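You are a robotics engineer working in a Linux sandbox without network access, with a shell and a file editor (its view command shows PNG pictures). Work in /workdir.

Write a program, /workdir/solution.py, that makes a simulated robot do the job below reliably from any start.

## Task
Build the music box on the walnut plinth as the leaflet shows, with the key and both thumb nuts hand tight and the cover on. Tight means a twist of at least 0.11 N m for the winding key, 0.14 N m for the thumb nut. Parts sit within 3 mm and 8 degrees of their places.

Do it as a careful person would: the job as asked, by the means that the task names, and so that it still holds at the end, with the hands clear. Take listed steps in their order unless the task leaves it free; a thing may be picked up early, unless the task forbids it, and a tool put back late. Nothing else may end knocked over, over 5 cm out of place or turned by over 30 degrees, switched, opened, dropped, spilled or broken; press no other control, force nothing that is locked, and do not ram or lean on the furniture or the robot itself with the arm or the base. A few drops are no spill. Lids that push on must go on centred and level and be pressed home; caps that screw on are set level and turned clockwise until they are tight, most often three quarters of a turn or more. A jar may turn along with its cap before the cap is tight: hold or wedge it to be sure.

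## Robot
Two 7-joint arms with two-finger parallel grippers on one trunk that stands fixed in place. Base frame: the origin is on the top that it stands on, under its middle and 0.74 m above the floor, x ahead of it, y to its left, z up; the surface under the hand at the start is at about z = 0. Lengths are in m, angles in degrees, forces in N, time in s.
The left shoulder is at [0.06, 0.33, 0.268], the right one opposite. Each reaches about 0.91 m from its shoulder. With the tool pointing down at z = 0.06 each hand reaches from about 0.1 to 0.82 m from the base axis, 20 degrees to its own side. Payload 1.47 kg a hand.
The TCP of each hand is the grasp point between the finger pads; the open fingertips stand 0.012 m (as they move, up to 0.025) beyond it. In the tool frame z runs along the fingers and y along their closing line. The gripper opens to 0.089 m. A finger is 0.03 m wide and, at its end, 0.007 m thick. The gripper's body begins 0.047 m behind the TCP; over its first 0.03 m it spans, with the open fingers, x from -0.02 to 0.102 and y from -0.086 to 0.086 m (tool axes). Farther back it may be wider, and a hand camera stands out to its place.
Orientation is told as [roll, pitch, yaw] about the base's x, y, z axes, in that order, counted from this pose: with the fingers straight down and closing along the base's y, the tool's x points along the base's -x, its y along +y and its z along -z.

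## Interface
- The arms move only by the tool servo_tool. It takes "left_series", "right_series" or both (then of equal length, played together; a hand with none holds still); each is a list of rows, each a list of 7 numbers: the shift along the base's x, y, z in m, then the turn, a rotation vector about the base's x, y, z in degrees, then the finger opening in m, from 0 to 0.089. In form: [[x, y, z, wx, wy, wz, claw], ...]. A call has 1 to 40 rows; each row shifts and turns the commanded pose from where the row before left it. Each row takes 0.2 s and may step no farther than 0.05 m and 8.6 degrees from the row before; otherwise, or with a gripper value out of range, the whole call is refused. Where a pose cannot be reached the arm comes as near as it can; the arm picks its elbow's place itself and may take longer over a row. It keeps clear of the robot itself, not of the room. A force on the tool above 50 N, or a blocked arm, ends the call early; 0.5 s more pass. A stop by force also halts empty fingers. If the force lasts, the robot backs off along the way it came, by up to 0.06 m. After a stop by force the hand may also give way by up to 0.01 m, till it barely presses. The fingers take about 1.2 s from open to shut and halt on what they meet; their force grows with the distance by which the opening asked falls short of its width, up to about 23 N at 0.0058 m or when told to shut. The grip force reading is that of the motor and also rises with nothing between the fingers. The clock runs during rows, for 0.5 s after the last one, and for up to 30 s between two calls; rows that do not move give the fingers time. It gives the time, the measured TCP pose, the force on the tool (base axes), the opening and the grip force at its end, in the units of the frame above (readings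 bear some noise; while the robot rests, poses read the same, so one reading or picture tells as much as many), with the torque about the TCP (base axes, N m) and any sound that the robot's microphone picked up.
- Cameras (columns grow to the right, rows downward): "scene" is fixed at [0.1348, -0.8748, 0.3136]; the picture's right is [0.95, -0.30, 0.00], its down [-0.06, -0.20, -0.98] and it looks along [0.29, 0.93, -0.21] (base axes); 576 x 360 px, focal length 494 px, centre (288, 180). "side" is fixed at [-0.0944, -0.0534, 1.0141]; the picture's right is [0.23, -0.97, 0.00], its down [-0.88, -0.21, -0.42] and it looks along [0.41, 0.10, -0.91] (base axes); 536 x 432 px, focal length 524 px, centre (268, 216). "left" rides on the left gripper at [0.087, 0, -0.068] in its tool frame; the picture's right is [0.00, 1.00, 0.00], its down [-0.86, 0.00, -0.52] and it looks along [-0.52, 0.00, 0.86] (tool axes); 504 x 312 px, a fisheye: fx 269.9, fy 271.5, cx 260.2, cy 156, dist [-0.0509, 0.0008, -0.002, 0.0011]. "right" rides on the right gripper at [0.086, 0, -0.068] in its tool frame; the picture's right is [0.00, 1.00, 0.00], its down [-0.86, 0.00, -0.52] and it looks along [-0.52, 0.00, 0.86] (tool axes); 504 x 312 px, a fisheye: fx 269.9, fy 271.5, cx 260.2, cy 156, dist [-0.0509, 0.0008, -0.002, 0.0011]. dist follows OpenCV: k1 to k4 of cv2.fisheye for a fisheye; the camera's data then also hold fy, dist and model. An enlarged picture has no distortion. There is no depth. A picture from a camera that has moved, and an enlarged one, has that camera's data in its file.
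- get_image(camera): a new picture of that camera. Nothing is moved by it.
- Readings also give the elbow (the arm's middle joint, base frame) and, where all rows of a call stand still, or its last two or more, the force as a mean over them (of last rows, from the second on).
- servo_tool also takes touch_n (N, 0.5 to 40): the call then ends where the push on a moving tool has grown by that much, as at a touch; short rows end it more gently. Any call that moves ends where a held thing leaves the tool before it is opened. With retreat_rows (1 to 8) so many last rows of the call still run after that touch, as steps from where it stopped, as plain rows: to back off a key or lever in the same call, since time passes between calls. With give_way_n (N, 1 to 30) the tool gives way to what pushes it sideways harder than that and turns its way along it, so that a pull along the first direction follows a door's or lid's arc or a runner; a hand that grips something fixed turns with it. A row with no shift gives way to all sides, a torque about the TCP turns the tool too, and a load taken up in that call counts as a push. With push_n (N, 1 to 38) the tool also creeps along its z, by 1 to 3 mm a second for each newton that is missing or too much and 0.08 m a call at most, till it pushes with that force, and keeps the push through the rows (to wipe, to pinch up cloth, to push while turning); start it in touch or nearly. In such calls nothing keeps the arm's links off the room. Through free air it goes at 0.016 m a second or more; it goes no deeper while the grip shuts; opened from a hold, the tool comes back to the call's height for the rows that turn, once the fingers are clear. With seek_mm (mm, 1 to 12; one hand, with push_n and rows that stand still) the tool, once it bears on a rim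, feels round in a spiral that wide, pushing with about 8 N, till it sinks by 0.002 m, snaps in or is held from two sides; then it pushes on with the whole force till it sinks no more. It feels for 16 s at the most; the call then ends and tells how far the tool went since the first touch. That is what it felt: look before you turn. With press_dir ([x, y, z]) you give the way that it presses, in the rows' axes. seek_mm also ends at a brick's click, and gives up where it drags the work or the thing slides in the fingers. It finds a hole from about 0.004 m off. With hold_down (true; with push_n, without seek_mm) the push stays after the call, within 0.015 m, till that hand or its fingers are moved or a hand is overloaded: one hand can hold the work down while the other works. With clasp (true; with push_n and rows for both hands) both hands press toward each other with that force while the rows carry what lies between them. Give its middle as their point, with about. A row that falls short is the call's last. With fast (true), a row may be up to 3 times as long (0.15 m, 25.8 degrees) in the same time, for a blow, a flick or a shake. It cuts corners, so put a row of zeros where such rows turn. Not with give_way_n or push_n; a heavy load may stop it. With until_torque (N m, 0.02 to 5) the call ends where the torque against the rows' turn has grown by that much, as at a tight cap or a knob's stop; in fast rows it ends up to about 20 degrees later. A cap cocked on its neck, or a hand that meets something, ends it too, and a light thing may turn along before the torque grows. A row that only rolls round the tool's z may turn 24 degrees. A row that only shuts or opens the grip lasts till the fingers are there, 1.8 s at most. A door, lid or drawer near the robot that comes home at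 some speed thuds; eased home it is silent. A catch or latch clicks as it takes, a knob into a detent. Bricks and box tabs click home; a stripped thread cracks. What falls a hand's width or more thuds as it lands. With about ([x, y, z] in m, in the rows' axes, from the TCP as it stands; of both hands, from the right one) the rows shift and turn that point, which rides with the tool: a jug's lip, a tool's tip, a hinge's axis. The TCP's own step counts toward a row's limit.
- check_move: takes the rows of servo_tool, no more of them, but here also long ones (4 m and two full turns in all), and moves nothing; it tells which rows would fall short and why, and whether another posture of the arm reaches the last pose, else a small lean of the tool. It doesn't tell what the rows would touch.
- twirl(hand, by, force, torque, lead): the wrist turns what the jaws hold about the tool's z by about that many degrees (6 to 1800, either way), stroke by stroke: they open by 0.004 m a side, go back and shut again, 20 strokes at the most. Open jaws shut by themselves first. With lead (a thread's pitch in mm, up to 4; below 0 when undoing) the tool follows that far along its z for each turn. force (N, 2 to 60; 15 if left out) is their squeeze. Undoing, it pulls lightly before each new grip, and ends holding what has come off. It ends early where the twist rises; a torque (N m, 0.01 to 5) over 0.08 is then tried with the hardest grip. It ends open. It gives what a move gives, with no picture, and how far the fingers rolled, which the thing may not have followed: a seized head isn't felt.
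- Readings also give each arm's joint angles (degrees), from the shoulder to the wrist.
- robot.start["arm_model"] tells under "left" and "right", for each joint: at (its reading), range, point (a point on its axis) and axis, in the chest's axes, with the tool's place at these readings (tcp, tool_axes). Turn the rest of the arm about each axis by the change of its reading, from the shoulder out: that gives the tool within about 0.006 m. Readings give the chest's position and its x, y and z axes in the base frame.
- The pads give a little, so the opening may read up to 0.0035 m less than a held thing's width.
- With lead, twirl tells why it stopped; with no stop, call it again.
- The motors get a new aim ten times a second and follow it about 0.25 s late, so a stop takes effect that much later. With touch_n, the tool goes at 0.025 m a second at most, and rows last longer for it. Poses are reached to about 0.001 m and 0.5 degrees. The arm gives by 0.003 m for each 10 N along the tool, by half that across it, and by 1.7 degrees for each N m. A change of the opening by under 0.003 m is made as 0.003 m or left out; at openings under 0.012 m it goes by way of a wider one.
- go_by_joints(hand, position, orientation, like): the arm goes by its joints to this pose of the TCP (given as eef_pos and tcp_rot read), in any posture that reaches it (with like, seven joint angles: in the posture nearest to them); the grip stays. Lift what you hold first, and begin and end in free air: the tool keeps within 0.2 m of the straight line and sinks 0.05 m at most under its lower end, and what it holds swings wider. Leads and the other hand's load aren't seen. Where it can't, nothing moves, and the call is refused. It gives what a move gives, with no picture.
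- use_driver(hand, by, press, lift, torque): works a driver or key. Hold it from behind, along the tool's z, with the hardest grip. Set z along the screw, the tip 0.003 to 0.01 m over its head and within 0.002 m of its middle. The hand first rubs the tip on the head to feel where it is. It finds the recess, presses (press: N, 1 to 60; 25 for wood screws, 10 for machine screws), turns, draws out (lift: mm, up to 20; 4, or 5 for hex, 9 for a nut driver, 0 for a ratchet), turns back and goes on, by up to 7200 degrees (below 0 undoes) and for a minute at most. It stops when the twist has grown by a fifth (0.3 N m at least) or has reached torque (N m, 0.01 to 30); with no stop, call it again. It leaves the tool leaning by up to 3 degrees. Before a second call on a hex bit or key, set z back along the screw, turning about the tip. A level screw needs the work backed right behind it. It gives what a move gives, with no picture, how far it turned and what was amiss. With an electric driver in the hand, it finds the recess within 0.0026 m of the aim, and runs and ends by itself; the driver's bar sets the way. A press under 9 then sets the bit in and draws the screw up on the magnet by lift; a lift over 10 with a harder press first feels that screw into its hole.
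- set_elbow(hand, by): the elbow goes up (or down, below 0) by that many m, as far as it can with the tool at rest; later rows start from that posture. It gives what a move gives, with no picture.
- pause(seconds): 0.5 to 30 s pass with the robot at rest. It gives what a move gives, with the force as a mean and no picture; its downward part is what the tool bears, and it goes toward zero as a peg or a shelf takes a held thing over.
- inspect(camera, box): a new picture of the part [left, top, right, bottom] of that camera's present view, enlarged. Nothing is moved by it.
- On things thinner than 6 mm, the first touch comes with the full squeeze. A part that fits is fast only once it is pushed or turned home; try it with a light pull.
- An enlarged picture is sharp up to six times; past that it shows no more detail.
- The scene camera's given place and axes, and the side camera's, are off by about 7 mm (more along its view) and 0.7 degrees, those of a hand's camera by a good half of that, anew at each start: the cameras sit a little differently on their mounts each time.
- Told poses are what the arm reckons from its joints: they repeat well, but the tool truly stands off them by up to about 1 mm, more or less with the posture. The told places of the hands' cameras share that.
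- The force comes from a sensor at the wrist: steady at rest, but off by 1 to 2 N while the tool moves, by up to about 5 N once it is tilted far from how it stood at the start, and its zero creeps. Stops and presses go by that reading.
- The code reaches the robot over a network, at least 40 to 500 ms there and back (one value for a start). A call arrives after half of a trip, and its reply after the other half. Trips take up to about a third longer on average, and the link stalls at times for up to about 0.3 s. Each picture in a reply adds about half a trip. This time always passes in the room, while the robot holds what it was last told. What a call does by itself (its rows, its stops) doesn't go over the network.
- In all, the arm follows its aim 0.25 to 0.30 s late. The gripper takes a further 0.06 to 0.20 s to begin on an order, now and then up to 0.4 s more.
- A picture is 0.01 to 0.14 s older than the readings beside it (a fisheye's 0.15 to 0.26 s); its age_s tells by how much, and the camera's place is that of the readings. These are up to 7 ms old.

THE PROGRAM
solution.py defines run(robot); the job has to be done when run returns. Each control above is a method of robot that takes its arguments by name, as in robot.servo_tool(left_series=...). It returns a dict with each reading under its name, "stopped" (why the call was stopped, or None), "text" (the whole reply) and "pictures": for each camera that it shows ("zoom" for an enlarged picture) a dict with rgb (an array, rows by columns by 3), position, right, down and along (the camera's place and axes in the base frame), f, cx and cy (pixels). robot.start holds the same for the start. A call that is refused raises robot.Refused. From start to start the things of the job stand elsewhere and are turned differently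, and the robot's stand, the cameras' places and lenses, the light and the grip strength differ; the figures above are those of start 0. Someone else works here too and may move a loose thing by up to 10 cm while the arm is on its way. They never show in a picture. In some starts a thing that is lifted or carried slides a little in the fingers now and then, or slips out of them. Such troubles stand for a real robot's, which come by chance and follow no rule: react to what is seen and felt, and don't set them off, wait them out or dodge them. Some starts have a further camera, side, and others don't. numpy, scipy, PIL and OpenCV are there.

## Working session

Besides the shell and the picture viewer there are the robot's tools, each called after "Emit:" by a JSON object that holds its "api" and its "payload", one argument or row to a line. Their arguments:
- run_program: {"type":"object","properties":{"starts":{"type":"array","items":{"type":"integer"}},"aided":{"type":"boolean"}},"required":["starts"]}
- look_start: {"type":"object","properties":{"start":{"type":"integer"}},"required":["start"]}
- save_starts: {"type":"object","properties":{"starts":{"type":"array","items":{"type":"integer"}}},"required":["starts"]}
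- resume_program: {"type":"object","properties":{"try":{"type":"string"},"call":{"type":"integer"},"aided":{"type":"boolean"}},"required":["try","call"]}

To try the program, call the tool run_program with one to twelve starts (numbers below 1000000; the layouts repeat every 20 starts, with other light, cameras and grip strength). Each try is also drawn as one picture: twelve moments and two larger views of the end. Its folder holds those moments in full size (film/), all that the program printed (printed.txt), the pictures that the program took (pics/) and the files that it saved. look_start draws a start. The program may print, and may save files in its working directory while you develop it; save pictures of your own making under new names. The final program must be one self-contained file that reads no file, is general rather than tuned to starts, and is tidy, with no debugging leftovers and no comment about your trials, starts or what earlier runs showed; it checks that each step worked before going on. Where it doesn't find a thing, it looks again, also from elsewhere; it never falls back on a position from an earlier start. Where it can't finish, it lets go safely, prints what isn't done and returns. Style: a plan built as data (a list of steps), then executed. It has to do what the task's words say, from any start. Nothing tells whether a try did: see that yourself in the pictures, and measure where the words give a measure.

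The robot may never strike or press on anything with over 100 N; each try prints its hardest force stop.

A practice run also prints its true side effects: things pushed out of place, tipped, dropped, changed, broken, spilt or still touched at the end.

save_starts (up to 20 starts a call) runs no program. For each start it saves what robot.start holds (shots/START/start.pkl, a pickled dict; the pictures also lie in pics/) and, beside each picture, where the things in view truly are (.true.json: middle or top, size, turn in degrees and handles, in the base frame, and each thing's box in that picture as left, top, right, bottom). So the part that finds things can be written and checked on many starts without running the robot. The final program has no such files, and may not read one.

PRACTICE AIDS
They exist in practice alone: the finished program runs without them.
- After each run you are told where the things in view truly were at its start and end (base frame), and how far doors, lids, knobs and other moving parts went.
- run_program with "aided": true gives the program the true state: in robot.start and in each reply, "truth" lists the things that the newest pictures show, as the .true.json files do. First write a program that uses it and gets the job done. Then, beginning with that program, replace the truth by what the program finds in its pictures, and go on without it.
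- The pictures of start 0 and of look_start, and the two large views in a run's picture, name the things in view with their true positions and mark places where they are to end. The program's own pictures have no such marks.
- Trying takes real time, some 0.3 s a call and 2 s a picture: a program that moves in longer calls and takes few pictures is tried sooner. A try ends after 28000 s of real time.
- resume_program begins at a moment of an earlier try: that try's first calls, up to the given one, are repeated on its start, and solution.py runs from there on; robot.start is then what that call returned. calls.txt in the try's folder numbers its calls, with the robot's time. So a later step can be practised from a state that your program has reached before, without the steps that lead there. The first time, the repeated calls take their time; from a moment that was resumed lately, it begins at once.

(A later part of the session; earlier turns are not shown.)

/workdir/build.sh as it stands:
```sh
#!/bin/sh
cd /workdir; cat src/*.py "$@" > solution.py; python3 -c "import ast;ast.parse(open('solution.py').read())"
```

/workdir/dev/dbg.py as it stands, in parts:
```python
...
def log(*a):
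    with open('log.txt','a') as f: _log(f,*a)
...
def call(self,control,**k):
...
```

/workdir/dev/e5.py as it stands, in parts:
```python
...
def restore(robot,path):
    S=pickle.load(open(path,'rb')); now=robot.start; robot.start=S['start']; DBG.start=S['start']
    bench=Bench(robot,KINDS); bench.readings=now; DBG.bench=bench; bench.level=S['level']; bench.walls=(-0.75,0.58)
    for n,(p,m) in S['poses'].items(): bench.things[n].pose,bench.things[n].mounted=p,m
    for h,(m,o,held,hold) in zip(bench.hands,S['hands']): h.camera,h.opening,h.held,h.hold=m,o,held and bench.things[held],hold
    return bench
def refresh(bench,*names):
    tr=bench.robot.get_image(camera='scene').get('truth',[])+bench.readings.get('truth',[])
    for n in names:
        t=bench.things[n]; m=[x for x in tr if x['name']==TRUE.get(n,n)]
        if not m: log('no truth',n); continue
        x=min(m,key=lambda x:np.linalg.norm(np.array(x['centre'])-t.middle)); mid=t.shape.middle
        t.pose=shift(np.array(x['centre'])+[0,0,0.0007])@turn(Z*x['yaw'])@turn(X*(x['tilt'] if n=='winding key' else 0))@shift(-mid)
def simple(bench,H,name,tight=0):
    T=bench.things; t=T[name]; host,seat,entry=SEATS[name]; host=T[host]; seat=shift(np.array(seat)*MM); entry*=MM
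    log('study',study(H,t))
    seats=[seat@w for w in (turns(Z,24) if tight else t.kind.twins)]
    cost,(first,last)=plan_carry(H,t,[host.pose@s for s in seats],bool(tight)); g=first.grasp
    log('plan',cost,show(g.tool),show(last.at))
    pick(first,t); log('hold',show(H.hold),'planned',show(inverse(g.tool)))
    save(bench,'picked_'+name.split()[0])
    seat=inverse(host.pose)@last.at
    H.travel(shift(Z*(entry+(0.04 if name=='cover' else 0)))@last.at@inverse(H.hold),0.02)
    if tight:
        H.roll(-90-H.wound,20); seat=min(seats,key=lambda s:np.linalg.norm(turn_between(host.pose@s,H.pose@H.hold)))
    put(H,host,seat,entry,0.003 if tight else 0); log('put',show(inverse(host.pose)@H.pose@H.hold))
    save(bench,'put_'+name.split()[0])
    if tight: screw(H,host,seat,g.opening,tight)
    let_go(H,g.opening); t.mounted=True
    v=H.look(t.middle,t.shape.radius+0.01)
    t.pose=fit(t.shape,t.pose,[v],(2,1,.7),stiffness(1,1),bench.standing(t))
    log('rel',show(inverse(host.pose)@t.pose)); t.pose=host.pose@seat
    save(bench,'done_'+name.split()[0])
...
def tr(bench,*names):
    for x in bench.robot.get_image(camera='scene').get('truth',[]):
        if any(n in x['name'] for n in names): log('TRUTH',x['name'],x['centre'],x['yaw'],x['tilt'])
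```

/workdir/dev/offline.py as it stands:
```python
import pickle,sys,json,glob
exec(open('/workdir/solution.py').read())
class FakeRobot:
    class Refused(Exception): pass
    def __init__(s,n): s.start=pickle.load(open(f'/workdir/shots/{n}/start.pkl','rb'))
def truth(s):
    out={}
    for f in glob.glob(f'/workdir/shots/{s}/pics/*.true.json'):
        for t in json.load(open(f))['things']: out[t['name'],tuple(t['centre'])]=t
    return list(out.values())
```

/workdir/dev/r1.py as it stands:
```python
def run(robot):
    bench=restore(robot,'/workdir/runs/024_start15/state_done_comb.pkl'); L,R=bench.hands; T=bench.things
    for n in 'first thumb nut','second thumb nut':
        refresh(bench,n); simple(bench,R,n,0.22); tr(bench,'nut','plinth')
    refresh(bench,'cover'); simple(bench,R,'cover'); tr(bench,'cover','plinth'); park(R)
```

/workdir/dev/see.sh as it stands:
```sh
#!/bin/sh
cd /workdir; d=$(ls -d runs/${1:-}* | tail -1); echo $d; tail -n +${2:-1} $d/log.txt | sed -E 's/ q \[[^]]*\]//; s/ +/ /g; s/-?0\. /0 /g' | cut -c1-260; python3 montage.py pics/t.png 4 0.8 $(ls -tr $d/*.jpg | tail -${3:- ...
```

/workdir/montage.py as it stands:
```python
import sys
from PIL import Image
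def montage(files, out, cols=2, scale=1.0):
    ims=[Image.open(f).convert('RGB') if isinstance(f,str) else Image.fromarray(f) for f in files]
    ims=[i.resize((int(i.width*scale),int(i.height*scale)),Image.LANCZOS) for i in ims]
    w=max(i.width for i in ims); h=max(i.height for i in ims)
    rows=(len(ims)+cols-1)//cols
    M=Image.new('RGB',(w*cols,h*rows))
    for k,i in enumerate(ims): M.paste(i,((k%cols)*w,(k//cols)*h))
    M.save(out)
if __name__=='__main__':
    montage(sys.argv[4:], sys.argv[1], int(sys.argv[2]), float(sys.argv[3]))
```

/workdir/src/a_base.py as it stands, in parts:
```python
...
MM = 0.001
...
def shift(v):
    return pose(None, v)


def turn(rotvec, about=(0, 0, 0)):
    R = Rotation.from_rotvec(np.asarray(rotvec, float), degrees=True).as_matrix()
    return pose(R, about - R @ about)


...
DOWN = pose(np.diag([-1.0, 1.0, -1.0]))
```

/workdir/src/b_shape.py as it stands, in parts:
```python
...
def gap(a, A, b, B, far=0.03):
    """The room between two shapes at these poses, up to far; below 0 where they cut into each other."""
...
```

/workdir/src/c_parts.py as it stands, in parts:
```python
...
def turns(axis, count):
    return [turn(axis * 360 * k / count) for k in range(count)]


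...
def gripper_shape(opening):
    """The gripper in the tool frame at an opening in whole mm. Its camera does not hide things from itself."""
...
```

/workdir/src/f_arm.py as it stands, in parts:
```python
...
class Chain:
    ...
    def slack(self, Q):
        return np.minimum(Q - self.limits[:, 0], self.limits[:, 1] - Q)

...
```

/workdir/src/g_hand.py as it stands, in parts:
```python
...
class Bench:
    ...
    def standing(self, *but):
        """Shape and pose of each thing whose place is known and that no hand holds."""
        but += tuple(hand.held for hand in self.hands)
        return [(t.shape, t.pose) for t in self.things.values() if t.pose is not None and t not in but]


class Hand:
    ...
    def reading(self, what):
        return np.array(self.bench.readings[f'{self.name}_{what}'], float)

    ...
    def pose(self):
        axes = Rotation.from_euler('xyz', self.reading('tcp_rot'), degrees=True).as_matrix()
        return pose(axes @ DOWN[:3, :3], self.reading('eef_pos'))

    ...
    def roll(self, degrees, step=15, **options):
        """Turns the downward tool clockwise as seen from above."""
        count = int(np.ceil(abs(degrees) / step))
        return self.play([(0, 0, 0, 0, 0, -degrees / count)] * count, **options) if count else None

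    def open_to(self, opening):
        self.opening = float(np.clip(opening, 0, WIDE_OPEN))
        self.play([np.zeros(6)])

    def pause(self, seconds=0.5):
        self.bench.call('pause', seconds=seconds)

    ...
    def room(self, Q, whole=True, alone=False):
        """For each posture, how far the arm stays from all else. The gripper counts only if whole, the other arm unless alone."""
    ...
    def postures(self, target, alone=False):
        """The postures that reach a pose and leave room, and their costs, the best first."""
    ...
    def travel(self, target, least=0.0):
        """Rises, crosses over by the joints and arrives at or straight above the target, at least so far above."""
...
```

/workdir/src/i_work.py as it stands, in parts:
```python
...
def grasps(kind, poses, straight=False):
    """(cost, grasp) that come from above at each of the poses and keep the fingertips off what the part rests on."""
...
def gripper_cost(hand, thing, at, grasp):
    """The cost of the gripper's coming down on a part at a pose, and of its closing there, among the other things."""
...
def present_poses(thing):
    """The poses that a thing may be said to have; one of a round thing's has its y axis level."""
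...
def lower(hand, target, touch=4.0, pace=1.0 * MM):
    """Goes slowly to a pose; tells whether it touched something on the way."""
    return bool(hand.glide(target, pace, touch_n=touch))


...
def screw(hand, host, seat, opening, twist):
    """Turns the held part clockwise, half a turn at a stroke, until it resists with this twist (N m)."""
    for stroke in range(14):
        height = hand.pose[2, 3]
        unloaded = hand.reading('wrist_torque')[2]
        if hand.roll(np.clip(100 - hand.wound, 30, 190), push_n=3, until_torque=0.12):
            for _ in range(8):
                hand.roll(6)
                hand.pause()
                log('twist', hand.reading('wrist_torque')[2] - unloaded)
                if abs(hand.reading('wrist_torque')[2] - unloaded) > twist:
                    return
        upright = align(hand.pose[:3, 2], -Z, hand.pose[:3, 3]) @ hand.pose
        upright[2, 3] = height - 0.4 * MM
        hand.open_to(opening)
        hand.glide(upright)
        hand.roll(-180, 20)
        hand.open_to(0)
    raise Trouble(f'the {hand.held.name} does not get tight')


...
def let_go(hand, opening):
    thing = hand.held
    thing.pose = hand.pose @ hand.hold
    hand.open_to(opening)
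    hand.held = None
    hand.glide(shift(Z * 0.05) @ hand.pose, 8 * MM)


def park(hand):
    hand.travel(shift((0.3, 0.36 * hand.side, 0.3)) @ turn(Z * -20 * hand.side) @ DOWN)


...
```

Emit:
{"api": "resume_program", "payload": {
  "try": "024_start15",
  "call": 432,
  "aided": true
}}

```text
start 15: the program crashed; ended at 758 s after 48 calls; force stops 0; side effects: mb nut is still touched; picture: runs/025_start15/film.png
truly, at the start (base frame, m): walnut plinth middle [0.3, -0.02, 0.03], turned -90.0 degrees; bedplate middle [0.373, 0.22, 0.032], turned -90.0 degrees; spring barrel middle [0.301, 0.199, 0.016], turned -13.0 degrees; pinned cylinder middle [0.322, -0.24, 0.024], turned -87.0 degrees; fan governor middle [0.163, 0.196, 0.017], turned -13.0 degrees; steel comb middle [0.329, -0.343, 0.021], turned -87.0 degrees; clear cover middle [0.409, -0.28, 0.047], turned -87.0 degrees; winding key middle [0.39, 0.093, 0.005], turned -15.0 degrees; thumb nut middle [0.353, -0.147, 0.009], turned 67.0 degrees; thumb nut middle [0.264, -0.329, 0.017], turned -87.0 degrees; movement board middle [0.325, 0.22, 0.009], turned -90.0 degrees; music box leaflet middle [0.59, 0.0, 0.133], turned -88.0 degrees; cover board middle [0.347, -0.284, 0.016], turned -87.0 degrees; pen pot middle [0.65, 0.48, 0.049], turned -70.0 degrees
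truly, at the end (base frame, m): walnut plinth middle [0.297, -0.018, 0.039], turned -88.0 degrees; bedplate middle [0.299, -0.018, 0.048], turned -89.0 degrees; spring barrel middle [0.306, 0.036, 0.048], turned -27.0 degrees; pinned cylinder middle [0.312, -0.029, 0.053], turned -89.0 degrees; fan governor middle [0.308, -0.084, 0.052], turned -88.0 degrees; steel comb middle [0.285, -0.03, 0.05], turned -88.0 degrees; clear cover middle [0.409, -0.28, 0.047], turned -87.0 degrees; winding key middle [0.309, 0.035, 0.067], turned 50.0 degrees; thumb nut middle [0.28, -0.006, 0.072], turned -53.0 degrees; thumb nut middle [0.264, -0.329, 0.017], turned -87.0 degrees; movement board middle [0.325, 0.22, 0.009], turned -90.0 degrees; cover board middle [0.347, -0.284, 0.016], turned -87.0 degrees; music box leaflet middle [0.59, 0.0, 0.133], turned -88.0 degrees
Traceback (most recent call last):
  File "solution.py", line 1332, in run
    refresh(bench,n); simple(bench,R,n,0.22); tr(bench,'nut','plinth')
                      ~~~~~~^^^^^^^^^^^^^^^^
  File "solution.py", line 1316, in simple
    put(H,host,seat,entry,0.003 if tight else 0); log('put',show(inverse(host.pose)@H.pose@H.hold))
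    ~~~^^^^^^^^^^^^^^^^^^^^^^^^^^^^^^^^^^^^^^^^^
  File "solution.py", line 1178, in put
    line_up(hand, host, seat, entry + rise)
    ~~~~~~~^^^^^^^^^^^^^^^^^^^^^^^^^^^^^^^^
  File "solution.py", line 1171, in line_up
    raise Trouble(f'the {host.name} is not where it was')
<run_path>.Trouble: the plinth is not where it was
```

```bash
cd /workdir && sh dev/see.sh 025 1 12 2>/dev/null | tail -32 | cut -c1-230
```

```text
[ 9 701.3 189] servo r 4 [ 0 0 -15. 0 0 0.] {'touch_n': 6} -> [ 352.8 -146.4 57.2] [0.0, 0.7, 77.2] F [0.0, -1.1, 0.0] Tz 0.0 w 31.6 room 99 
[ 11 702.6 191] FIT 2 nut [ 352.63 -146.55 -0.75] [ 0.01 -0.42 -102.82] moved [0.18 0.38 0.19] [ 0.08 -0.02 0 ] score 0.77
[ 12 705.3 192] servo r 6 [ 0 0 -21. 0 0 0.] {'touch_n': 6} -> [ 352.2 -146.8 35.9] [0.0, 0.7, 77.2] F [0.0, -1.3, -0.1] Tz 0.01 w 31.9 room 91 
[ 14 706.7 193] FIT 3 nut [ 352.39 -146.56 -0.63] [ 0.04 -0.31 -102.82] moved [-0.25 -0.03 0.12] [ 0.09 -0.06 0 ] score 0.80
[ 15 709.2 195] servo r 5 [ 0 0 -4. 0 0 0.] {'touch_n': 4.0} -> [ 352.5 -147. 31.8] [0.0, 0.7, 77.2] F [0.1, -1.0, 0.2] Tz 0.01 w 31.9 room 86 
[ 16 710.3 195] servo r 1 [0 1. 1. 0 0 0.] -> [ 352.7 -146. 32.9] [0.0, 0.7, 77.2] F [0.3, -1.0, 0.0] Tz 0.0 w 31.9 room 87 
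[ 17 711.8 196] servo r 1 [0 0 0 0 0 0.] -> [ 352.6 -145.9 32.9] [0.0, 0.7, 77.2] F [0.2, -0.9, 0.0] Tz 0.0 w 21.6 room 87 
[ 18 713.9 199] servo r 6 [ 0 0 20 0 0 0.] -> [ 352.8 -145.8 53.1] [0.0, 0.6, 77.2] F [0.2, -1.1, -0.3] Tz 0.0 w 21.6 room 98 
[ 20 715.2 201] FIT 4 nut [ 352.58 -146.7 19.74] [ 0.01 -0.24 -102.8 ] moved [ 0.03 -0.04 0.27] [ 0.07 -0.03 0 ] score 0.81
[ 20 715.2 201] hold [ 0.3 -0.04 33.27] [-179.99 -0.46 0 ] planned [ 0 0 33.] [180 0 0.]
[ 20 715.2 201] SAVED picked_first
[ 21 717.4 202] servo r 3 [ 0 0 25. 0 0 0.] -> [ 352.5 -146. 77.9] [0.0, 0.7, 77.2] F [0.3, -0.9, -0.5] Tz 0.01 w 21.6 room 120 
[ 22 720.0 205] go_by r -> [278. -6. 112.9] [0.0, 0.2, 165.4] F [0.0, -1.2, -0.3] Tz 0.01 w 21.6 room 162 
[ 23 722.8 208] servo r 9 [ 0 0 0 0 0 160.8] -> [277.9 -6. 112.9] [-0.1, 0.1, -33.7] F [0.0, -1.3, -0.4] Tz 0.0 w 21.6 room 160 
[ 24 724.5 209] servo r 4 [ 1. 0 -8. 0.32 0.5 4.09] {'touch_n': 6} -> [279.1 -5.5 104.1] [0.0, 0.9, -29.8] F [-0.3, -1.3, -0.1] Tz 0.0 w 21.6 room 152 
[ 28 727.8 214] FIT 5 nut [278.2 -5.01 71.07] [ 0.03 -0.33 150.2 ] moved [-0.08 0.02 0.13] [-0.07 -0.08 0 ] score 0.78
[ 28 727.8 214] FIT 6 plinth [299.07 -19.87 -0.77] [ -0.26 0.02 -89.6 ] moved [-0.2 -0.18 0.12] [0 0.01 0.02] score 0.55
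[ 29 730.1 216] servo r 4 [ 0 -1. -8. 0 0 0.] {'touch_n': 6} -> [279.2 -6.5 96.2] [0.0, 0.9, -29.8] F [0.0, -1.0, -0.2] Tz 0.01 w 21.6 room 146 
[ 33 733.3 220] FIT 7 nut [278.42 -6.02 63.21] [ 0.03 -0.38 150.2 ] moved [-0.07 -0.01 -0.06] [ 0.02 0.04 0 ] score 0.77
[ 33 733.3 220] FIT 8 plinth [299.2 -19.96 -0.69] [ -0.27 0.02 -89.58] moved [ 0.14 -0.09 0.08] [0 0.01 0.01] score 0.56
[ 34 735.0 222] servo r 1 [ 0 0 -2. 0 0 0.] -> [279.4 -6.2 93.9] [0.0, 0.9, -29.8] F [0.3, -1.2, -0.5] Tz 0.01 w 21.6 room 143 
[ 35 736.1 223] servo r 1 [0 0 1. 0 0 0.] -> [279.2 -6.6 95.2] [0.0, 0.9, -29.8] F [0.0, -1.2, -0.6] Tz 0.01 w 21.6 room 145 
[ 36 741.1 229] servo r 32 [ 0 0 -18. 0 0 0.] {'touch_n': 4} -> [278.7 -6.5 83.6] [0.0, 0.9, -29.8] F [-0.3, -0.8, -1.6] Tz 0.0 w 21.6 room 133 stopped in row 20 (right hand): the force on the tool changed by as mu
[ 37 742.2 232] servo r 1 [ 0 -1. 0 0 0 0.] -> [278.7 -6.6 83.6] [0.0, 0.9, -29.8] F [-0.1, 1.2, -1.5] Tz 0.01 w 21.6 room 133 
[ 38 744.3 237] servo r 12 [ 0 0 -6. 0 0 0.] {'touch_n': 4} -> [278.8 -6.5 83.6] [-0.1, 1.0, -29.8] F [0.0, -0.1, 0.2] Tz 0.03 w 21.6 room 134 stopped in row 6 (right hand): the force on the tool changed by as muc
[ 39 746.6 243] servo r 12 [ 0 0 -6. 0 0 0.] {'touch_n': 6} -> [278.8 -6.6 83.5] [0.0, 1.0, -29.8] F [0.4, -0.1, 0.1] Tz 0.02 w 21.6 room 133 stopped in row 7 (right hand): the force on the tool changed by as muc
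[ 40 749.3 250] servo r 12 [ 0 0 -6. 0 0 0.] {'touch_n': 9} -> [278.8 -6.6 83.5] [0.1, 0.9, -29.8] F [0.3, -0.6, 0.4] Tz 0.03 w 21.6 room 134 stopped in row 9 (right hand): the force on the tool changed by as muc
[ 41 750.4 253] servo r 1 [ 0 -1. 0 0 0 0.] -> [278.7 -6.7 83.5] [0.3, 0.9, -29.8] F [0.8, 3.5, -2.1] Tz 0.01 w 21.6 room 134 
[ 42 752.9 261] servo r 8 [ 0 0 13. 0 0 0.] -> [278.6 -9. 92.8] [-0.2, 0.9, -29.9] F [0.5, -2.3, -11.0] Tz 0.0 w 20.4 room 143 
[ 43 754.5 266] servo r 3 [1. 3. 4. 0 0 0.] {'touch_n': 6} -> [279.5 -5.5 97.3] [-0.2, 0.9, -29.8] F [0.1, -1.6, -11.0] Tz -0.01 w 20.4 room 146 
[ 47 757.7 279] FIT 9 nut [277.47 -4.7 62.46] [ 0.32 -7.15 150.08] moved [-0.13 0.08 -1.82] [ 3.25 5.83 -0.01] score 0.73
[ 47 757.7 279] FIT 10 plinth [299.45 -20.06 -0.68] [ -0.28 0.02 -90.17] moved [ 0.25 -0.11 0.01] [ 0 0 -0.59] score 0.21
```

View /workdir/pics/t.png

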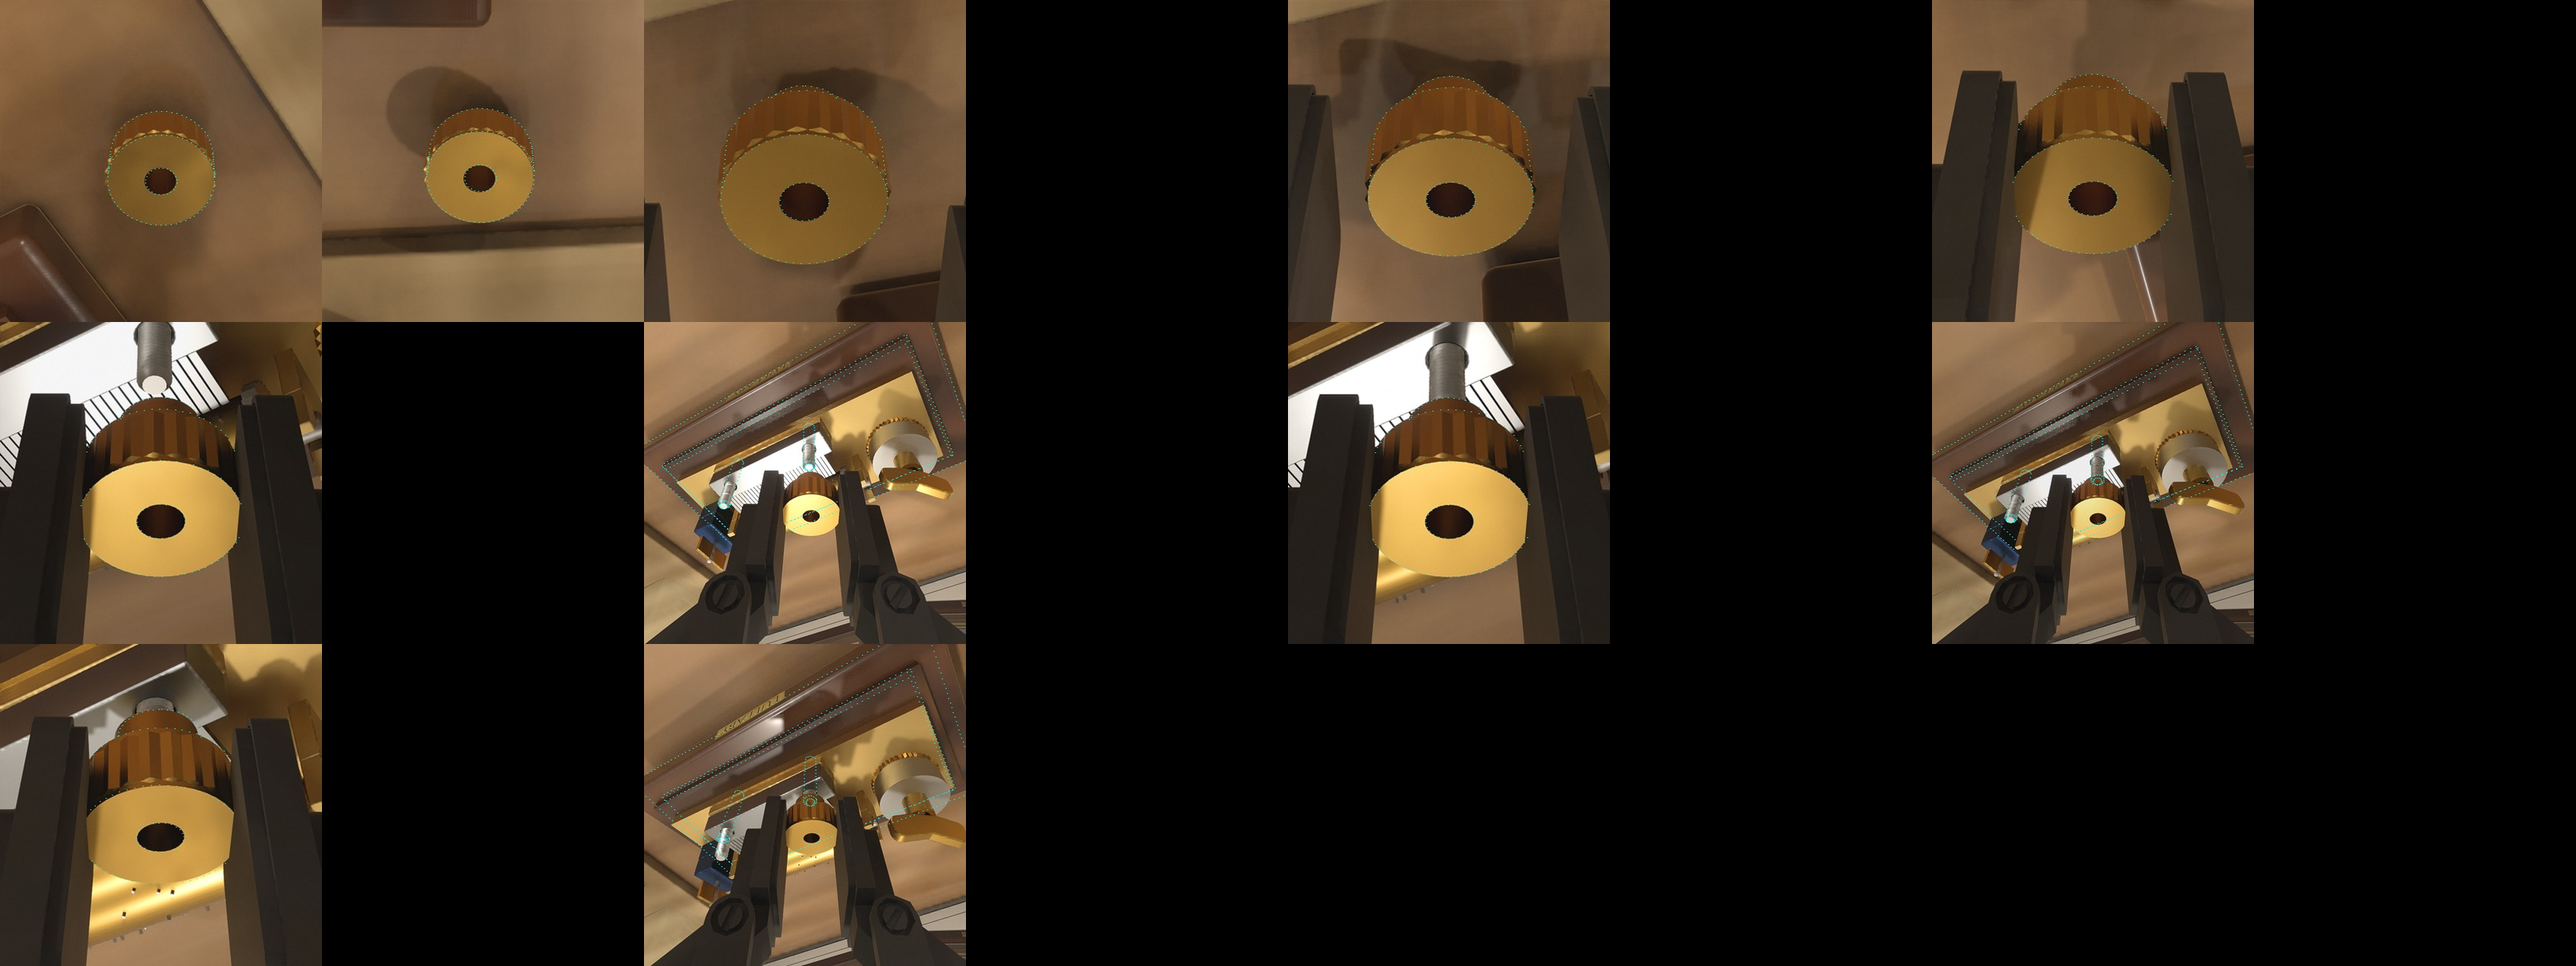

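```bash
cd /workdir && python3 - <<'E'
p='dev/e5.py'; s=open(p).read()
s=s.replace("0.003 if tight else 0)","(0.007 if 'nut' in name else 0.003) if tight else 0)")
s=s.replace("    if tight: screw(H,host,seat,g.opening,tight)\n","""    if name=='first thumb nut':
        H.roll(np.clip(100-H.wound,30,190),push_n=3,until_torque=0.12)
        for k in range(3):
            r=bench.call('twirl',hand=H.name,by=1440,force=15,torque=0.2,lead=1.0); log(r['text'].split('\\n')[:3]); tr(bench,'nut','plinth')
            if r['stopped']: break
        H.open_to(0)
        u=H.reading('wrist_torque')[2]
        for k in range(5): H.roll(6); H.pause(); log(H.reading('wrist_torque')[2]-u)
    elif tight: screw(H,host,seat,g.opening,tight)
""")
open(p,'w').write(s)
p='src/i_work.py'; s=open(p).read()
s=s.replace("for stroke in range(14)","for stroke in range(24)")
open(p,'w').write(s)
E
./build.sh dev/dbg.py dev/e5.py dev/r1.py
```

```text
(no output)
```

Emit:
{"api": "resume_program", "payload": {
  "try": "024_start15",
  "call": 432,
  "aided": true
}}

```text
start 15: the program crashed; ended at 923 s after 68 calls; force stops 0; side effects: none; picture: runs/026_start15/film.png
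truly, at the start (base frame, m): walnut plinth middle [0.3, -0.02, 0.03], turned -90.0 degrees; bedplate middle [0.373, 0.22, 0.032], turned -90.0 degrees; spring barrel middle [0.301, 0.199, 0.016], turned -13.0 degrees; pinned cylinder middle [0.322, -0.24, 0.024], turned -87.0 degrees; fan governor middle [0.163, 0.196, 0.017], turned -13.0 degrees; steel comb middle [0.329, -0.343, 0.021], turned -87.0 degrees; clear cover middle [0.409, -0.28, 0.047], turned -87.0 degrees; winding key middle [0.39, 0.093, 0.005], turned -15.0 degrees; thumb nut middle [0.353, -0.147, 0.009], turned 67.0 degrees; thumb nut middle [0.264, -0.329, 0.017], turned -87.0 degrees; movement board middle [0.325, 0.22, 0.009], turned -90.0 degrees; music box leaflet middle [0.59, 0.0, 0.133], turned -88.0 degrees; cover board middle [0.347, -0.284, 0.016], turned -87.0 degrees; pen pot middle [0.65, 0.48, 0.049], turned -70.0 degrees
truly, at the end (base frame, m): walnut plinth middle [0.3, -0.02, 0.03], turned -90.0 degrees; bedplate middle [0.3, -0.02, 0.039], turned -91.0 degrees; spring barrel middle [0.309, 0.034, 0.038], turned -29.0 degrees; pinned cylinder middle [0.312, -0.03, 0.046], turned -91.0 degrees; fan governor middle [0.307, -0.087, 0.047], turned -90.0 degrees; steel comb middle [0.286, -0.031, 0.04], turned -90.0 degrees; clear cover middle [0.409, -0.28, 0.047], turned -87.0 degrees; winding key middle [0.309, 0.034, 0.057], turned 48.0 degrees; thumb nut middle [0.279, -0.006, 0.054], turned -63.0 degrees; thumb nut middle [0.264, -0.329, 0.017], turned -87.0 degrees; cover board middle [0.347, -0.284, 0.016], turned -87.0 degrees; movement board middle [0.325, 0.22, 0.009], turned -90.0 degrees; tape measure middle [0.65, -0.52, 0.033], turned -65.0 degrees; music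 box leaflet middle [0.59, 0.0, 0.133], turned -88.0 degrees
Traceback (most recent call last):
  File "solution.py", line 1340, in run
    refresh(bench,n); simple(bench,R,n,0.22); tr(bench,'nut','plinth')
                      ~~~~~~^^^^^^^^^^^^^^^^
  File "solution.py", line 1308, in simple
    cost,(first,last)=plan_carry(H,t,[host.pose@s for s in seats],bool(tight)); g=first.grasp
         ^^^^^^^^^^^^
TypeError: cannot unpack non-iterable NoneType object
```

```bash
cd /workdir && sh dev/see.sh 026 1 4 2>/dev/null | tail -42 | cut -c1-420; grep -A3 twirl runs/026*/log.txt | cut -c150-700 | head
```

```text
[ 37 740.5 57] servo r 23 [ 0 0 -13. 0 0 0.] {'touch_n': 4} -> [278. -5.8 83.6] [-0.1, 0.2, -29.3] F [0.1, -1.2, -0.4] Tz 0.01 w 20.4 room 134 stopped in row 19 (right hand): the force on the tool changed by as mu
[ 37 740.5 57] put [-14.05 -21.15 51.59] [ -0.04 -0.05 -119.63]
[ 37 740.5 57] SAVED put_first
[ 38 744.0 65] servo r 13 [ 0 0 0 0 0 -190.] {'push_n': 3, 'until_torque': 0.12} -> [278.3 -6.1 83.1] [0.0, 0.2, 140.6] F [-0.1, -1.2, 0.2] Tz 0.03 w 20.4 room 134 
[ 39 804.4 151] twirl r {'by': 1440, 'torque': 0.2, 'lead': 1.0} -> [278.4 -5.8 80.2] [0.4, 0.3, 80.0] F [0.1, -1.2, 0.3] Tz 0.0 w 31.6 room 130 fingers rolled: 960.0 strokes: 6
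[ 39 804.4 151] ['time_s: 804.4', 'left_eef_pos: [0.3001, 0.3599, 0.3001]', 'left_tcp_rot: [0.0, 0.2, -20.0]']
[ 39 804.4 152] TRUTH walnut plinth [0.3, -0.02, 0.03] -90.0 0
[ 39 804.4 152] TRUTH thumb nut [0.279, -0.006, 0.057] -122.0 0
[ 39 804.4 152] TRUTH thumb nut [0.264, -0.329, 0.017] -87.0 0
[ 40 864.4 242] twirl r {'by': 1440, 'torque': 0.2, 'lead': 1.0} -> [278.1 -5.7 77.9] [0.8, -0.5, 79.6] F [0.0, -1.3, 0.2] Tz 0.0 w 31.6 room 129 fingers rolled: 900.0 strokes: 6
[ 40 864.4 242] ['time_s: 864.4', 'left_eef_pos: [0.3001, 0.3599, 0.3001]', 'left_tcp_rot: [0.0, 0.2, -20.0]']
[ 40 864.4 242] TRUTH walnut plinth [0.3, -0.02, 0.03] -90.0 0
[ 40 864.4 242] TRUTH thumb nut [0.279, -0.006, 0.054] 57.0 0
[ 40 864.4 242] TRUTH thumb nut [0.264, -0.329, 0.017] -87.0 0
[ 41 890.4 281] twirl r {'by': 1440, 'torque': 0.2, 'lead': 1.0} -> [277.8 -5.7 77.5] [-0.1, -0.5, -171.5] F [-0.1, -1.1, -0.1] Tz 0.01 w 31.6 room 128 the twist at the wrist rose to the torque asked for fingers rolled: 122.0 strokes: 3
[ 41 890.4 281] ['time_s: 890.4', 'left_eef_pos: [0.3001, 0.3599, 0.3001]', 'left_tcp_rot: [0.0, 0.2, -20.0]']
[ 41 890.4 281] TRUTH walnut plinth [0.3, -0.02, 0.03] -90.0 0
[ 41 890.4 281] TRUTH thumb nut [0.279, -0.006, 0.054] -60.0 0
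[ 41 890.4 281] TRUTH thumb nut [0.264, -0.329, 0.017] -87.0 0
[ 42 892.5 284] servo r 1 [0 0 0 0 0 0.] -> [277.8 -5.7 77.5] [-0.1, -0.4, -171.5] F [-0.1, -1.2, 0.0] Tz 0.02 w 20.4 room 128 
[ 43 893.5 286] servo r 1 [ 0 0 0 0 0 -6.] -> [277.8 -5.7 77.5] [-0.1, -0.4, -176.8] F [0.2, -1.9, 0.3] Tz 0.34 w 20.7 room 129 
[ 44 894.9 289] 0.08
[ 45 896.0 292] servo r 1 [ 0 0 0 0 0 -6.] -> [277.7 -5.7 77.5] [-0.1, -0.4, 177.0] F [0.2, -1.4, 0.4] Tz 0.26 w 21.3 room 128 
[ 46 897.3 295] 0.09
[ 47 898.4 297] servo r 1 [ 0 0 0 0 0 -6.] -> [277.6 -5.7 77.5] [-0.1, -0.4, 171.0] F [0.0, -1.4, 0.2] Tz 0.24 w 21.6 room 129 
[ 48 899.8 300] 0.06
[ 49 900.9 302] servo r 1 [ 0 0 0 0 0 -6.] -> [277.6 -5.6 77.4] [-0.1, -0.4, 164.8] F [0.0, -1.0, -0.1] Tz 0.15 w 22.1 room 128 
[ 50 902.3 306] 0.039999999999999994
[ 51 903.5 308] servo r 1 [ 0 0 0 0 0 -6.] -> [277.5 -6. 77.6] [-0.1, -0.3, 158.8] F [-0.2, -1.1, 0.2] Tz 0.13 w 22.1 room 128 
[ 52 904.9 312] 0.05
[ 53 906.4 314] servo r 1 [0 0 0 0 0 0.] -> [277.5 -6. 77.5] [-0.1, -0.4, 158.5] F [-0.1, -1.3, -0.1] Tz 0.0 w 31.9 room 129 
[ 54 908.9 315] servo r 8 [ 0 0 50 0 0 0.] -> [277.7 -6.2 127.6] [-0.1, -0.3, 158.5] F [0.0, -1.1, -0.1] Tz 0.0 w 31.9 room 165 
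[ 56 910.2 317] FIT 9 nut [278.06 -6.09 44.48] [ 0.07 0.24 -21.4 ] moved [ 1.01 -0.41 -0.4 ] [-0.01 -0.06 0 ] score 0.69
[ 56 910.2 317] rel [-13.97 -21.17 45.19] [ 0.13 -0.03 68.27]
[ 56 910.2 317] SAVED done_first
[ 56 910.2 318] TRUTH walnut plinth [0.3, -0.02, 0.03] -90.0 0
[ 56 910.2 318] TRUTH thumb nut [0.279, -0.006, 0.054] -63.0 0
[ 56 910.2 318] TRUTH thumb nut [0.264, -0.329, 0.017] -87.0 0
[ 57 915.0 321] go_by r -> [ 293.5 -347.4 110.1] [-0.2, -15.0, 150.1] F [-0.1, -1.2, -0.2] Tz -0.04 w 31.9 room 134 
[ 60 921.2 326] go_by r -> [ 284.5 -315.8 113.8] [-0.1, 20.0, 29.7] F [-0.2, -1.2, -0.1] Tz -0.06 w 31.9 room 99 
[ 62 922.6 327] FIT 10 nut [ 264.05 -328.93 7.97] [ 0.12 -0.13 -90.34] moved [ 0.04 0.09 -0.73] [-0.13 -0.12 -3.34] score 0.66
[ 62 922.6 327] study True
2   0  24 144   0  36 156] room 130  fingers rolled: 960.0 strokes: 6




30   0  26 145   1  35 155] room 129  fingers rolled: 900.0 strokes: 6
```

```bash
cd /workdir && cat > dev/c8.py <<'E'
exec(open('/workdir/dev/offline.py').read())
r=FakeRobot(15); now=dict(r.start)
bench=restore(r,'/workdir/runs/026_start15/state_done_first.pkl'); L,R=bench.hands; T=bench.things
now['right_joint angles']=[-10,-48,2,144,2,84,151]; now['left_joint angles']=[41,10,-3,127,1,42,67]; bench.readings=now
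t=T['second thumb nut']; host=T['plinth']; others=bench.standing(t); t.pose=shift((.26405,-.32893,.00797))
goal=host.pose@shift(np.array((36,-21,44.8))*MM); goals=[goal@w for w in turns(Z,12)]
for c,g in grasps(t.kind,[t.pose,goal],True):
    print([round(gripper_cost(R,t,p,g),1) for p in present_poses(t)]); print([round(gripper_cost(R,t,p,g),1) for p in goals])
    for p in present_poses(t)[:12:2]:
        print([(n,round(gap(gripper_shape(32),p@g.tool,o.shape,o.pose)*1e3,1)) for n,o in T.items() if o is not t and gap(gripper_shape(32),p@g.tool,o.shape,o.pose)<0.005],len(R.chain.postures(p@g.tool)),len(R.postures(p@g.tool,True)[0]))
print(len(list(grasps(t.kind,[t.pose,goal],True))))
E
python3 dev/c8.py; grep -n "FIT 10" -A3 runs/026*/log.txt | cut -c1-200
```

```text
[inf, inf, inf, inf, inf, inf, inf, inf, inf, inf, inf, inf, inf, inf, inf, inf, inf, inf, inf, inf, inf, inf, inf, inf]
[np.float64(1.0), inf, np.float64(1.5), np.float64(0.0), np.float64(1.0), inf, np.float64(1.0), inf, np.float64(1.5), np.float64(0.0), np.float64(1.0), inf]
[] 36 0
[] 18 0
[] 36 0
[] 36 0
[] 36 0
[] 36 0
[inf, inf, inf, inf, inf, inf, inf, inf, inf, inf, inf, inf, inf, inf, inf, inf, inf, inf, inf, inf, inf, inf, inf, inf]
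[np.float64(1.0), inf, np.float64(1.5), np.float64(0.0), np.float64(1.0), inf, np.float64(1.0), inf, np.float64(1.5), np.float64(0.0), np.float64(1.0), inf]
[] 36 0
[] 36 0
[] 36 0
[] 36 0
[] 36 0
[] 18 0
2
71:[  62  922.6   327] FIT 10 nut [ 264.05 -328.93    7.97] [  0.12  -0.13 -90.34] moved [ 0.04  0.09 -0.73] [-0.13 -0.12 -3.34] score 0.66
72-[  62  922.6   327] study True
```

```bash
cd /workdir && cat >> dev/c8.py <<'E'
Q=R.chain.postures(t.pose@g.tool); print(R.chain.limits.T); print(np.column_stack([Q,R.chain.slack(Q).min(1),R.room(Q,False,True)*1e3])[::3])
for z in (0.03,0.06):
  print('z',z)
  for y in np.arange(-0.45,0.15,0.04):
    print('%5.2f'%y,' '.join('%3.0f'%max([-1]+[R.chain.slack(Q).min(1).max() for yaw in (0,120,240) for Q in [R.chain.postures(shift((x,y,z))@turn(Z*yaw)@DOWN)] if len(Q)]) for x in np.arange(0.02,0.44,0.02)))
E
python3 dev/c8.py | tail -50
```

```text
[] 36 0
[] 36 0
[] 18 0
2
[[-175. -116. -175.   -3. -175.  -95. -175.]
 [ 175.  118.  175.  181.  175.  178.  175.]]
[[ -37.26  -44.87   58.28  177.9    56.53   45.99  -34.77    3.1    48.82]
 [ -31.58  -40.33   50.6   178.79   49.52   41.1   -30.16    2.21   44.24]
 [  25.89  -36.96  -41.71  179.72  -41.45   37.16   25.56    1.28   39.6 ]
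 [-147.79   40.3   129.38  178.81  -49.54   41.07   30.79    2.19   44.22]
 [ -37.26  -44.87   58.28  177.9    56.53   45.99  -34.77    3.1    48.82]
 [ -31.58  -40.33   50.6   178.79   49.52   41.1   -30.16    2.21   44.24]
 [  25.89  -36.96  -41.71  179.72  -41.45   37.16   25.56    1.28   39.6 ]
 [  32.22  -40.33  -50.6   178.82  -49.53   41.08   30.8     2.18   44.24]
 [ -37.26  -44.87   58.28  177.9    56.53   45.99  -34.77    3.1    48.82]
 [ 148.43   40.32 -129.42  178.81   49.51   41.1   -30.17    2.19   44.25]
 [  25.89  -36.96  -41.71  179.72  -41.45   37.16   25.56    1.28   39.6 ]
 [  32.22  -40.33  -50.6   178.82  -49.53   41.08   30.8     2.18   44.24]]
z 0.03
-0.45   9  -1  -1  -1   9  10  -1  -1  -1  -1   3   6  10  13  17  20  24  27  31  34  38
-0.41  -1  -1  -1  -1  -1   2  -1   9  -1  -1  -1   2   6  10  14  17  21  25  28  32  36
-0.37  -1  -1  -1  -1  -1  -1  -1  -1   9  -1  -1  -1   3   8  12  16  19  23  27  31  35
-0.33  -1  -1  -1  -1  -1  -1  -1   2  -1  11  -1  -1   3   7  11  15  19  23  26  30  34
-0.29  -1  -1  -1  -1  -1  -1  -1  -1   9  -1  -1  -1   3   8  12  16  19  23  27  31  35
-0.25  -1  -1  -1  -1  -1   2  -1   9  -1  -1  -1   2   6  10  14  17  21  25  28  32  36
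-0.21   9  -1  -1  -1   9  10  -1  -1  -1  -1   3   6  10  13  17  20  24  27  31  34  38
-0.17  -1  -1  -1  -1  -1  -1  -1  -1   3   5   8  11  14  17  20  24  27  30  34  37  41
-0.13   3   3   3   3   3   4   6   8  10  12  14  17  19  22  25  28  31  34  38  41  44
-0.09  12  11  11  11  12  12  14  15  17  18  20  23  25  28  30  33  36  39  42  45  49
-0.05  19  19  19  19  19  20  21  22  24  25  27  29  31  33  36  38  41  44  47  50  53
-0.01  27  27  26  27  27  28  28  29  31  32  34  36  38  40  42  44  47  50  53  56  59
 0.03  35  34  34  34  35  35  36  37  38  39  41  42  44  46  49  51  53  56  59  62  65
 0.07  42  42  42  42  42  43  44  44  45  47  48  50  52  54  56  58  60  63  66  69  71
 0.11  50  50  50  50  50  51  52  52  53  55  56  58  59  61  63  66  68  71  73  75  78
z 0.06
-0.45  -1  -1  -1  -1  -1  11  -1  -1  -1  -1   2   6   9  13  16  20  23  27  30  34  38
-0.41  -1  -1  -1  -1  -1  -1  -1  -1  -1  -1  -1   2   6   9  13  17  21  24  28  32  36
-0.37  -1  -1  -1  -1  -1  -1  -1  -1  -1  -1  -1  -1   3   7  11  15  19  23  27  30  34
-0.33  -1  -1  -1  -1  -1  -1  -1   3  -1  -1  -1  -1   2   7  11  15  18  22  26  30  34
-0.29  -1  -1  -1  -1  -1  -1  -1  -1  -1  -1  -1  -1   3   7  11  15  19  23  27  30  34
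-0.25  -1  -1  -1  -1  -1  -1  -1  -1  -1  -1  -1   2   6   9  13  17  21  24  28  32  36
-0.21  -1  -1  -1  -1  -1  11  -1  -1  -1  -1   2   6   9  13  16  20  23  27  30  34  38
-0.17  -1  -1  -1  -1  -1  -1  -1  -1   2   5   8  11  14  17  20  23  27  30  33  37  41
-0.13   3   3   2   3   3   4   6   7   9  11  14  16  19  22  25  28  31  34  37  41  44
-0.09  11  11  11  11  11  12  13  15  16  18  20  22  25  27  30  33  36  39  42  45  48
-0.05  19  19  18  19  19  20  21  22  23  25  27  29  31  33  36  38  41  44  47  50  53
-0.01  27  26  26  26  27  27  28  29  30  32  33  35  37  40  42  44  47  50  53  56  59
 0.03  34  34  34  34  34  35  36  37  38  39  41  42  44  46  48  51  53  56  59  62  65
 0.07  42  42  42  42  42  43  43  44  45  47  48  50  52  53  56  58  60  63  66  69  72
 0.11  50  50  50  50  50  51  52  52  53  55  56  58  59  61  63  66  68  71  73  76  78
```

```bash
cd /workdir && python3 montage.py pics/t.png 5 0.62 $(for s in $(seq 0 19); do echo shots/$s/pics/000_scene.png; done)
```

```text
(no output)
```

View /workdir/pics/t.png

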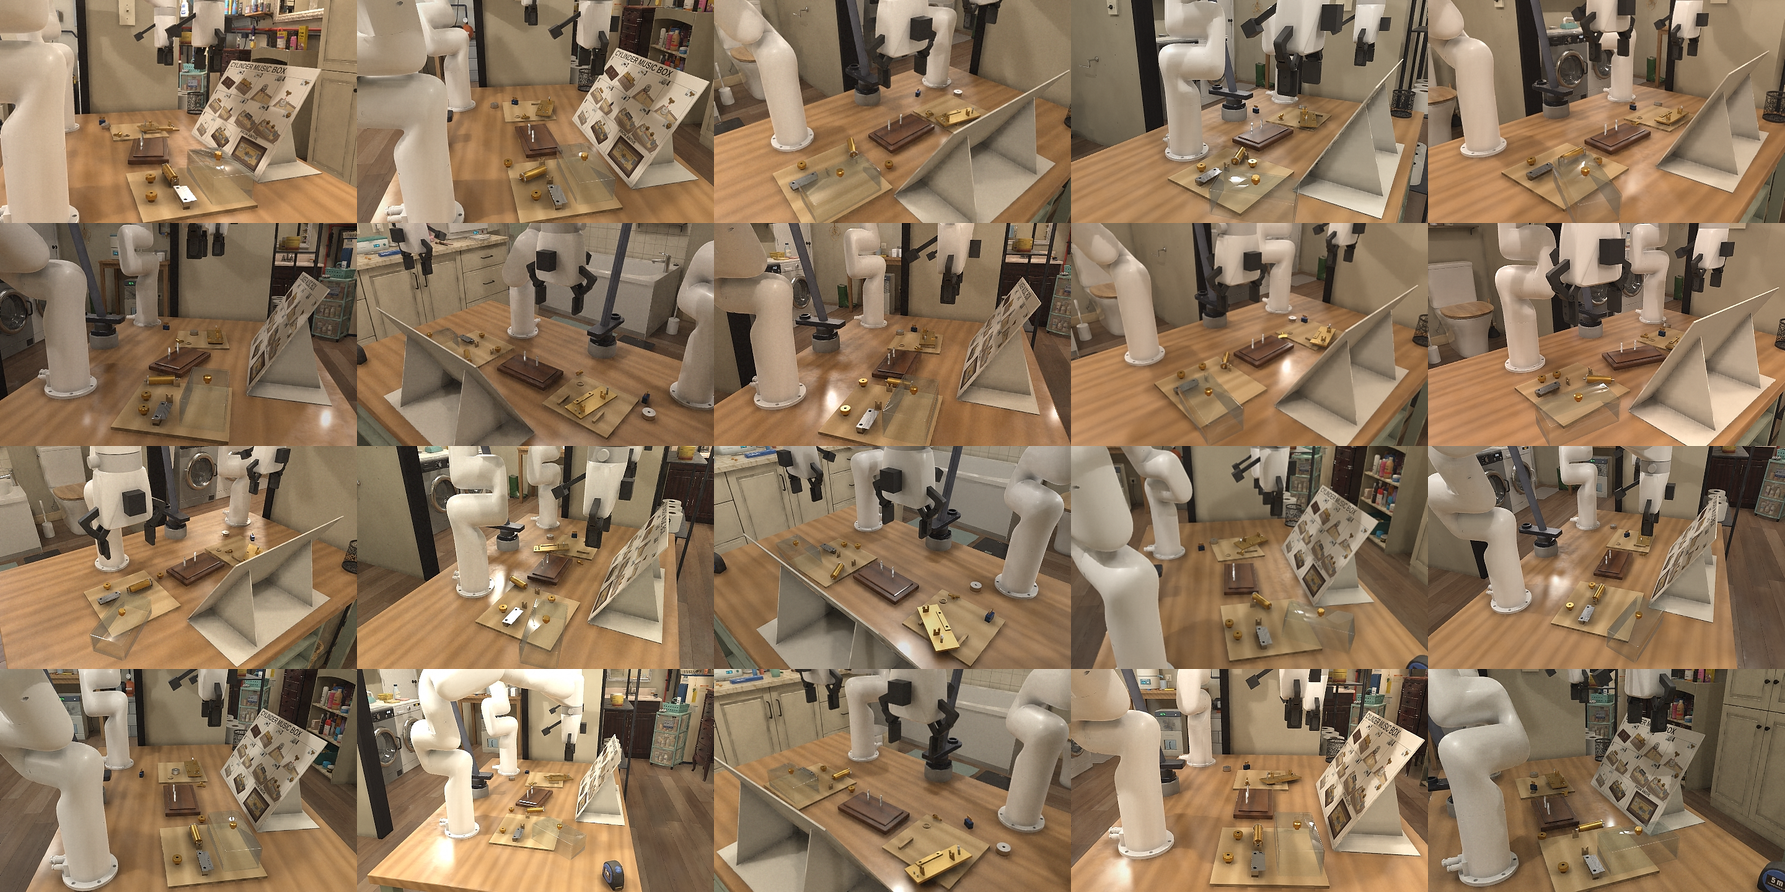

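```bash
cd /workdir && python3 - <<'E'
p='src/i_work.py'; s=open(p).read()
s=s.replace("hand.travel(shift((0.3, 0.36 * hand.side, 0.3)) @ turn(Z * -20 * hand.side) @ DOWN)","hand.travel(shift((0.3, 0.36 * hand.side, 0.55)) @ turn(Z * -20 * hand.side) @ DOWN)")
open(p,'w').write(s)
p='dev/e5.py'; s=open(p).read()
a=s.index("    if name=='first thumb nut':"); b=s.index("    elif tight")
s=s[:a]+"""    if 'nut' in name:
        for k in range(5):
            r=bench.call('twirl',hand=H.name,by=1440,force=15,torque=0.25,lead=1.0); tr(bench,'nut','plinth')
            if 'rose' in r['text']: log({k:v for k,v in r.items() if k not in('text','truth','pictures') and 'left_' not in k and 'right_' not in k}); break
        H.open_to(0)
        for k in range(3): H.roll(-4,2); H.pause(); tr(bench,'nut')
        r=bench.call('twirl',hand=H.name,by=90,force=15,torque=0.25,lead=1.0); tr(bench,'nut','plinth')
"""+s[b:]
s=s.replace("    let_go(H,g.opening); t.mounted=True\n","    if name=='cover': lower(H,shift(-0.005*Z)@H.pose,12,0.5*MM)\n    let_go(H,g.opening); t.mounted=True\n")
open(p,'w').write(s)
E
cat > dev/r1.py <<'E'
def run(robot):
    bench=restore(robot,'/workdir/runs/026_start15/state_done_first.pkl'); L,R=bench.hands; T=bench.things
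    park(R); n='second thumb nut'
    refresh(bench,n); simple(bench,L,n,0.22); tr(bench,'nut','plinth'); park(L)
    refresh(bench,'cover'); simple(bench,R,'cover'); tr(bench,'cover','plinth'); park(R)
E
./build.sh dev/dbg.py dev/e5.py dev/r1.py; tail -1 runs/026*/calls.txt
```

```text
500 922.9 s inspect
```

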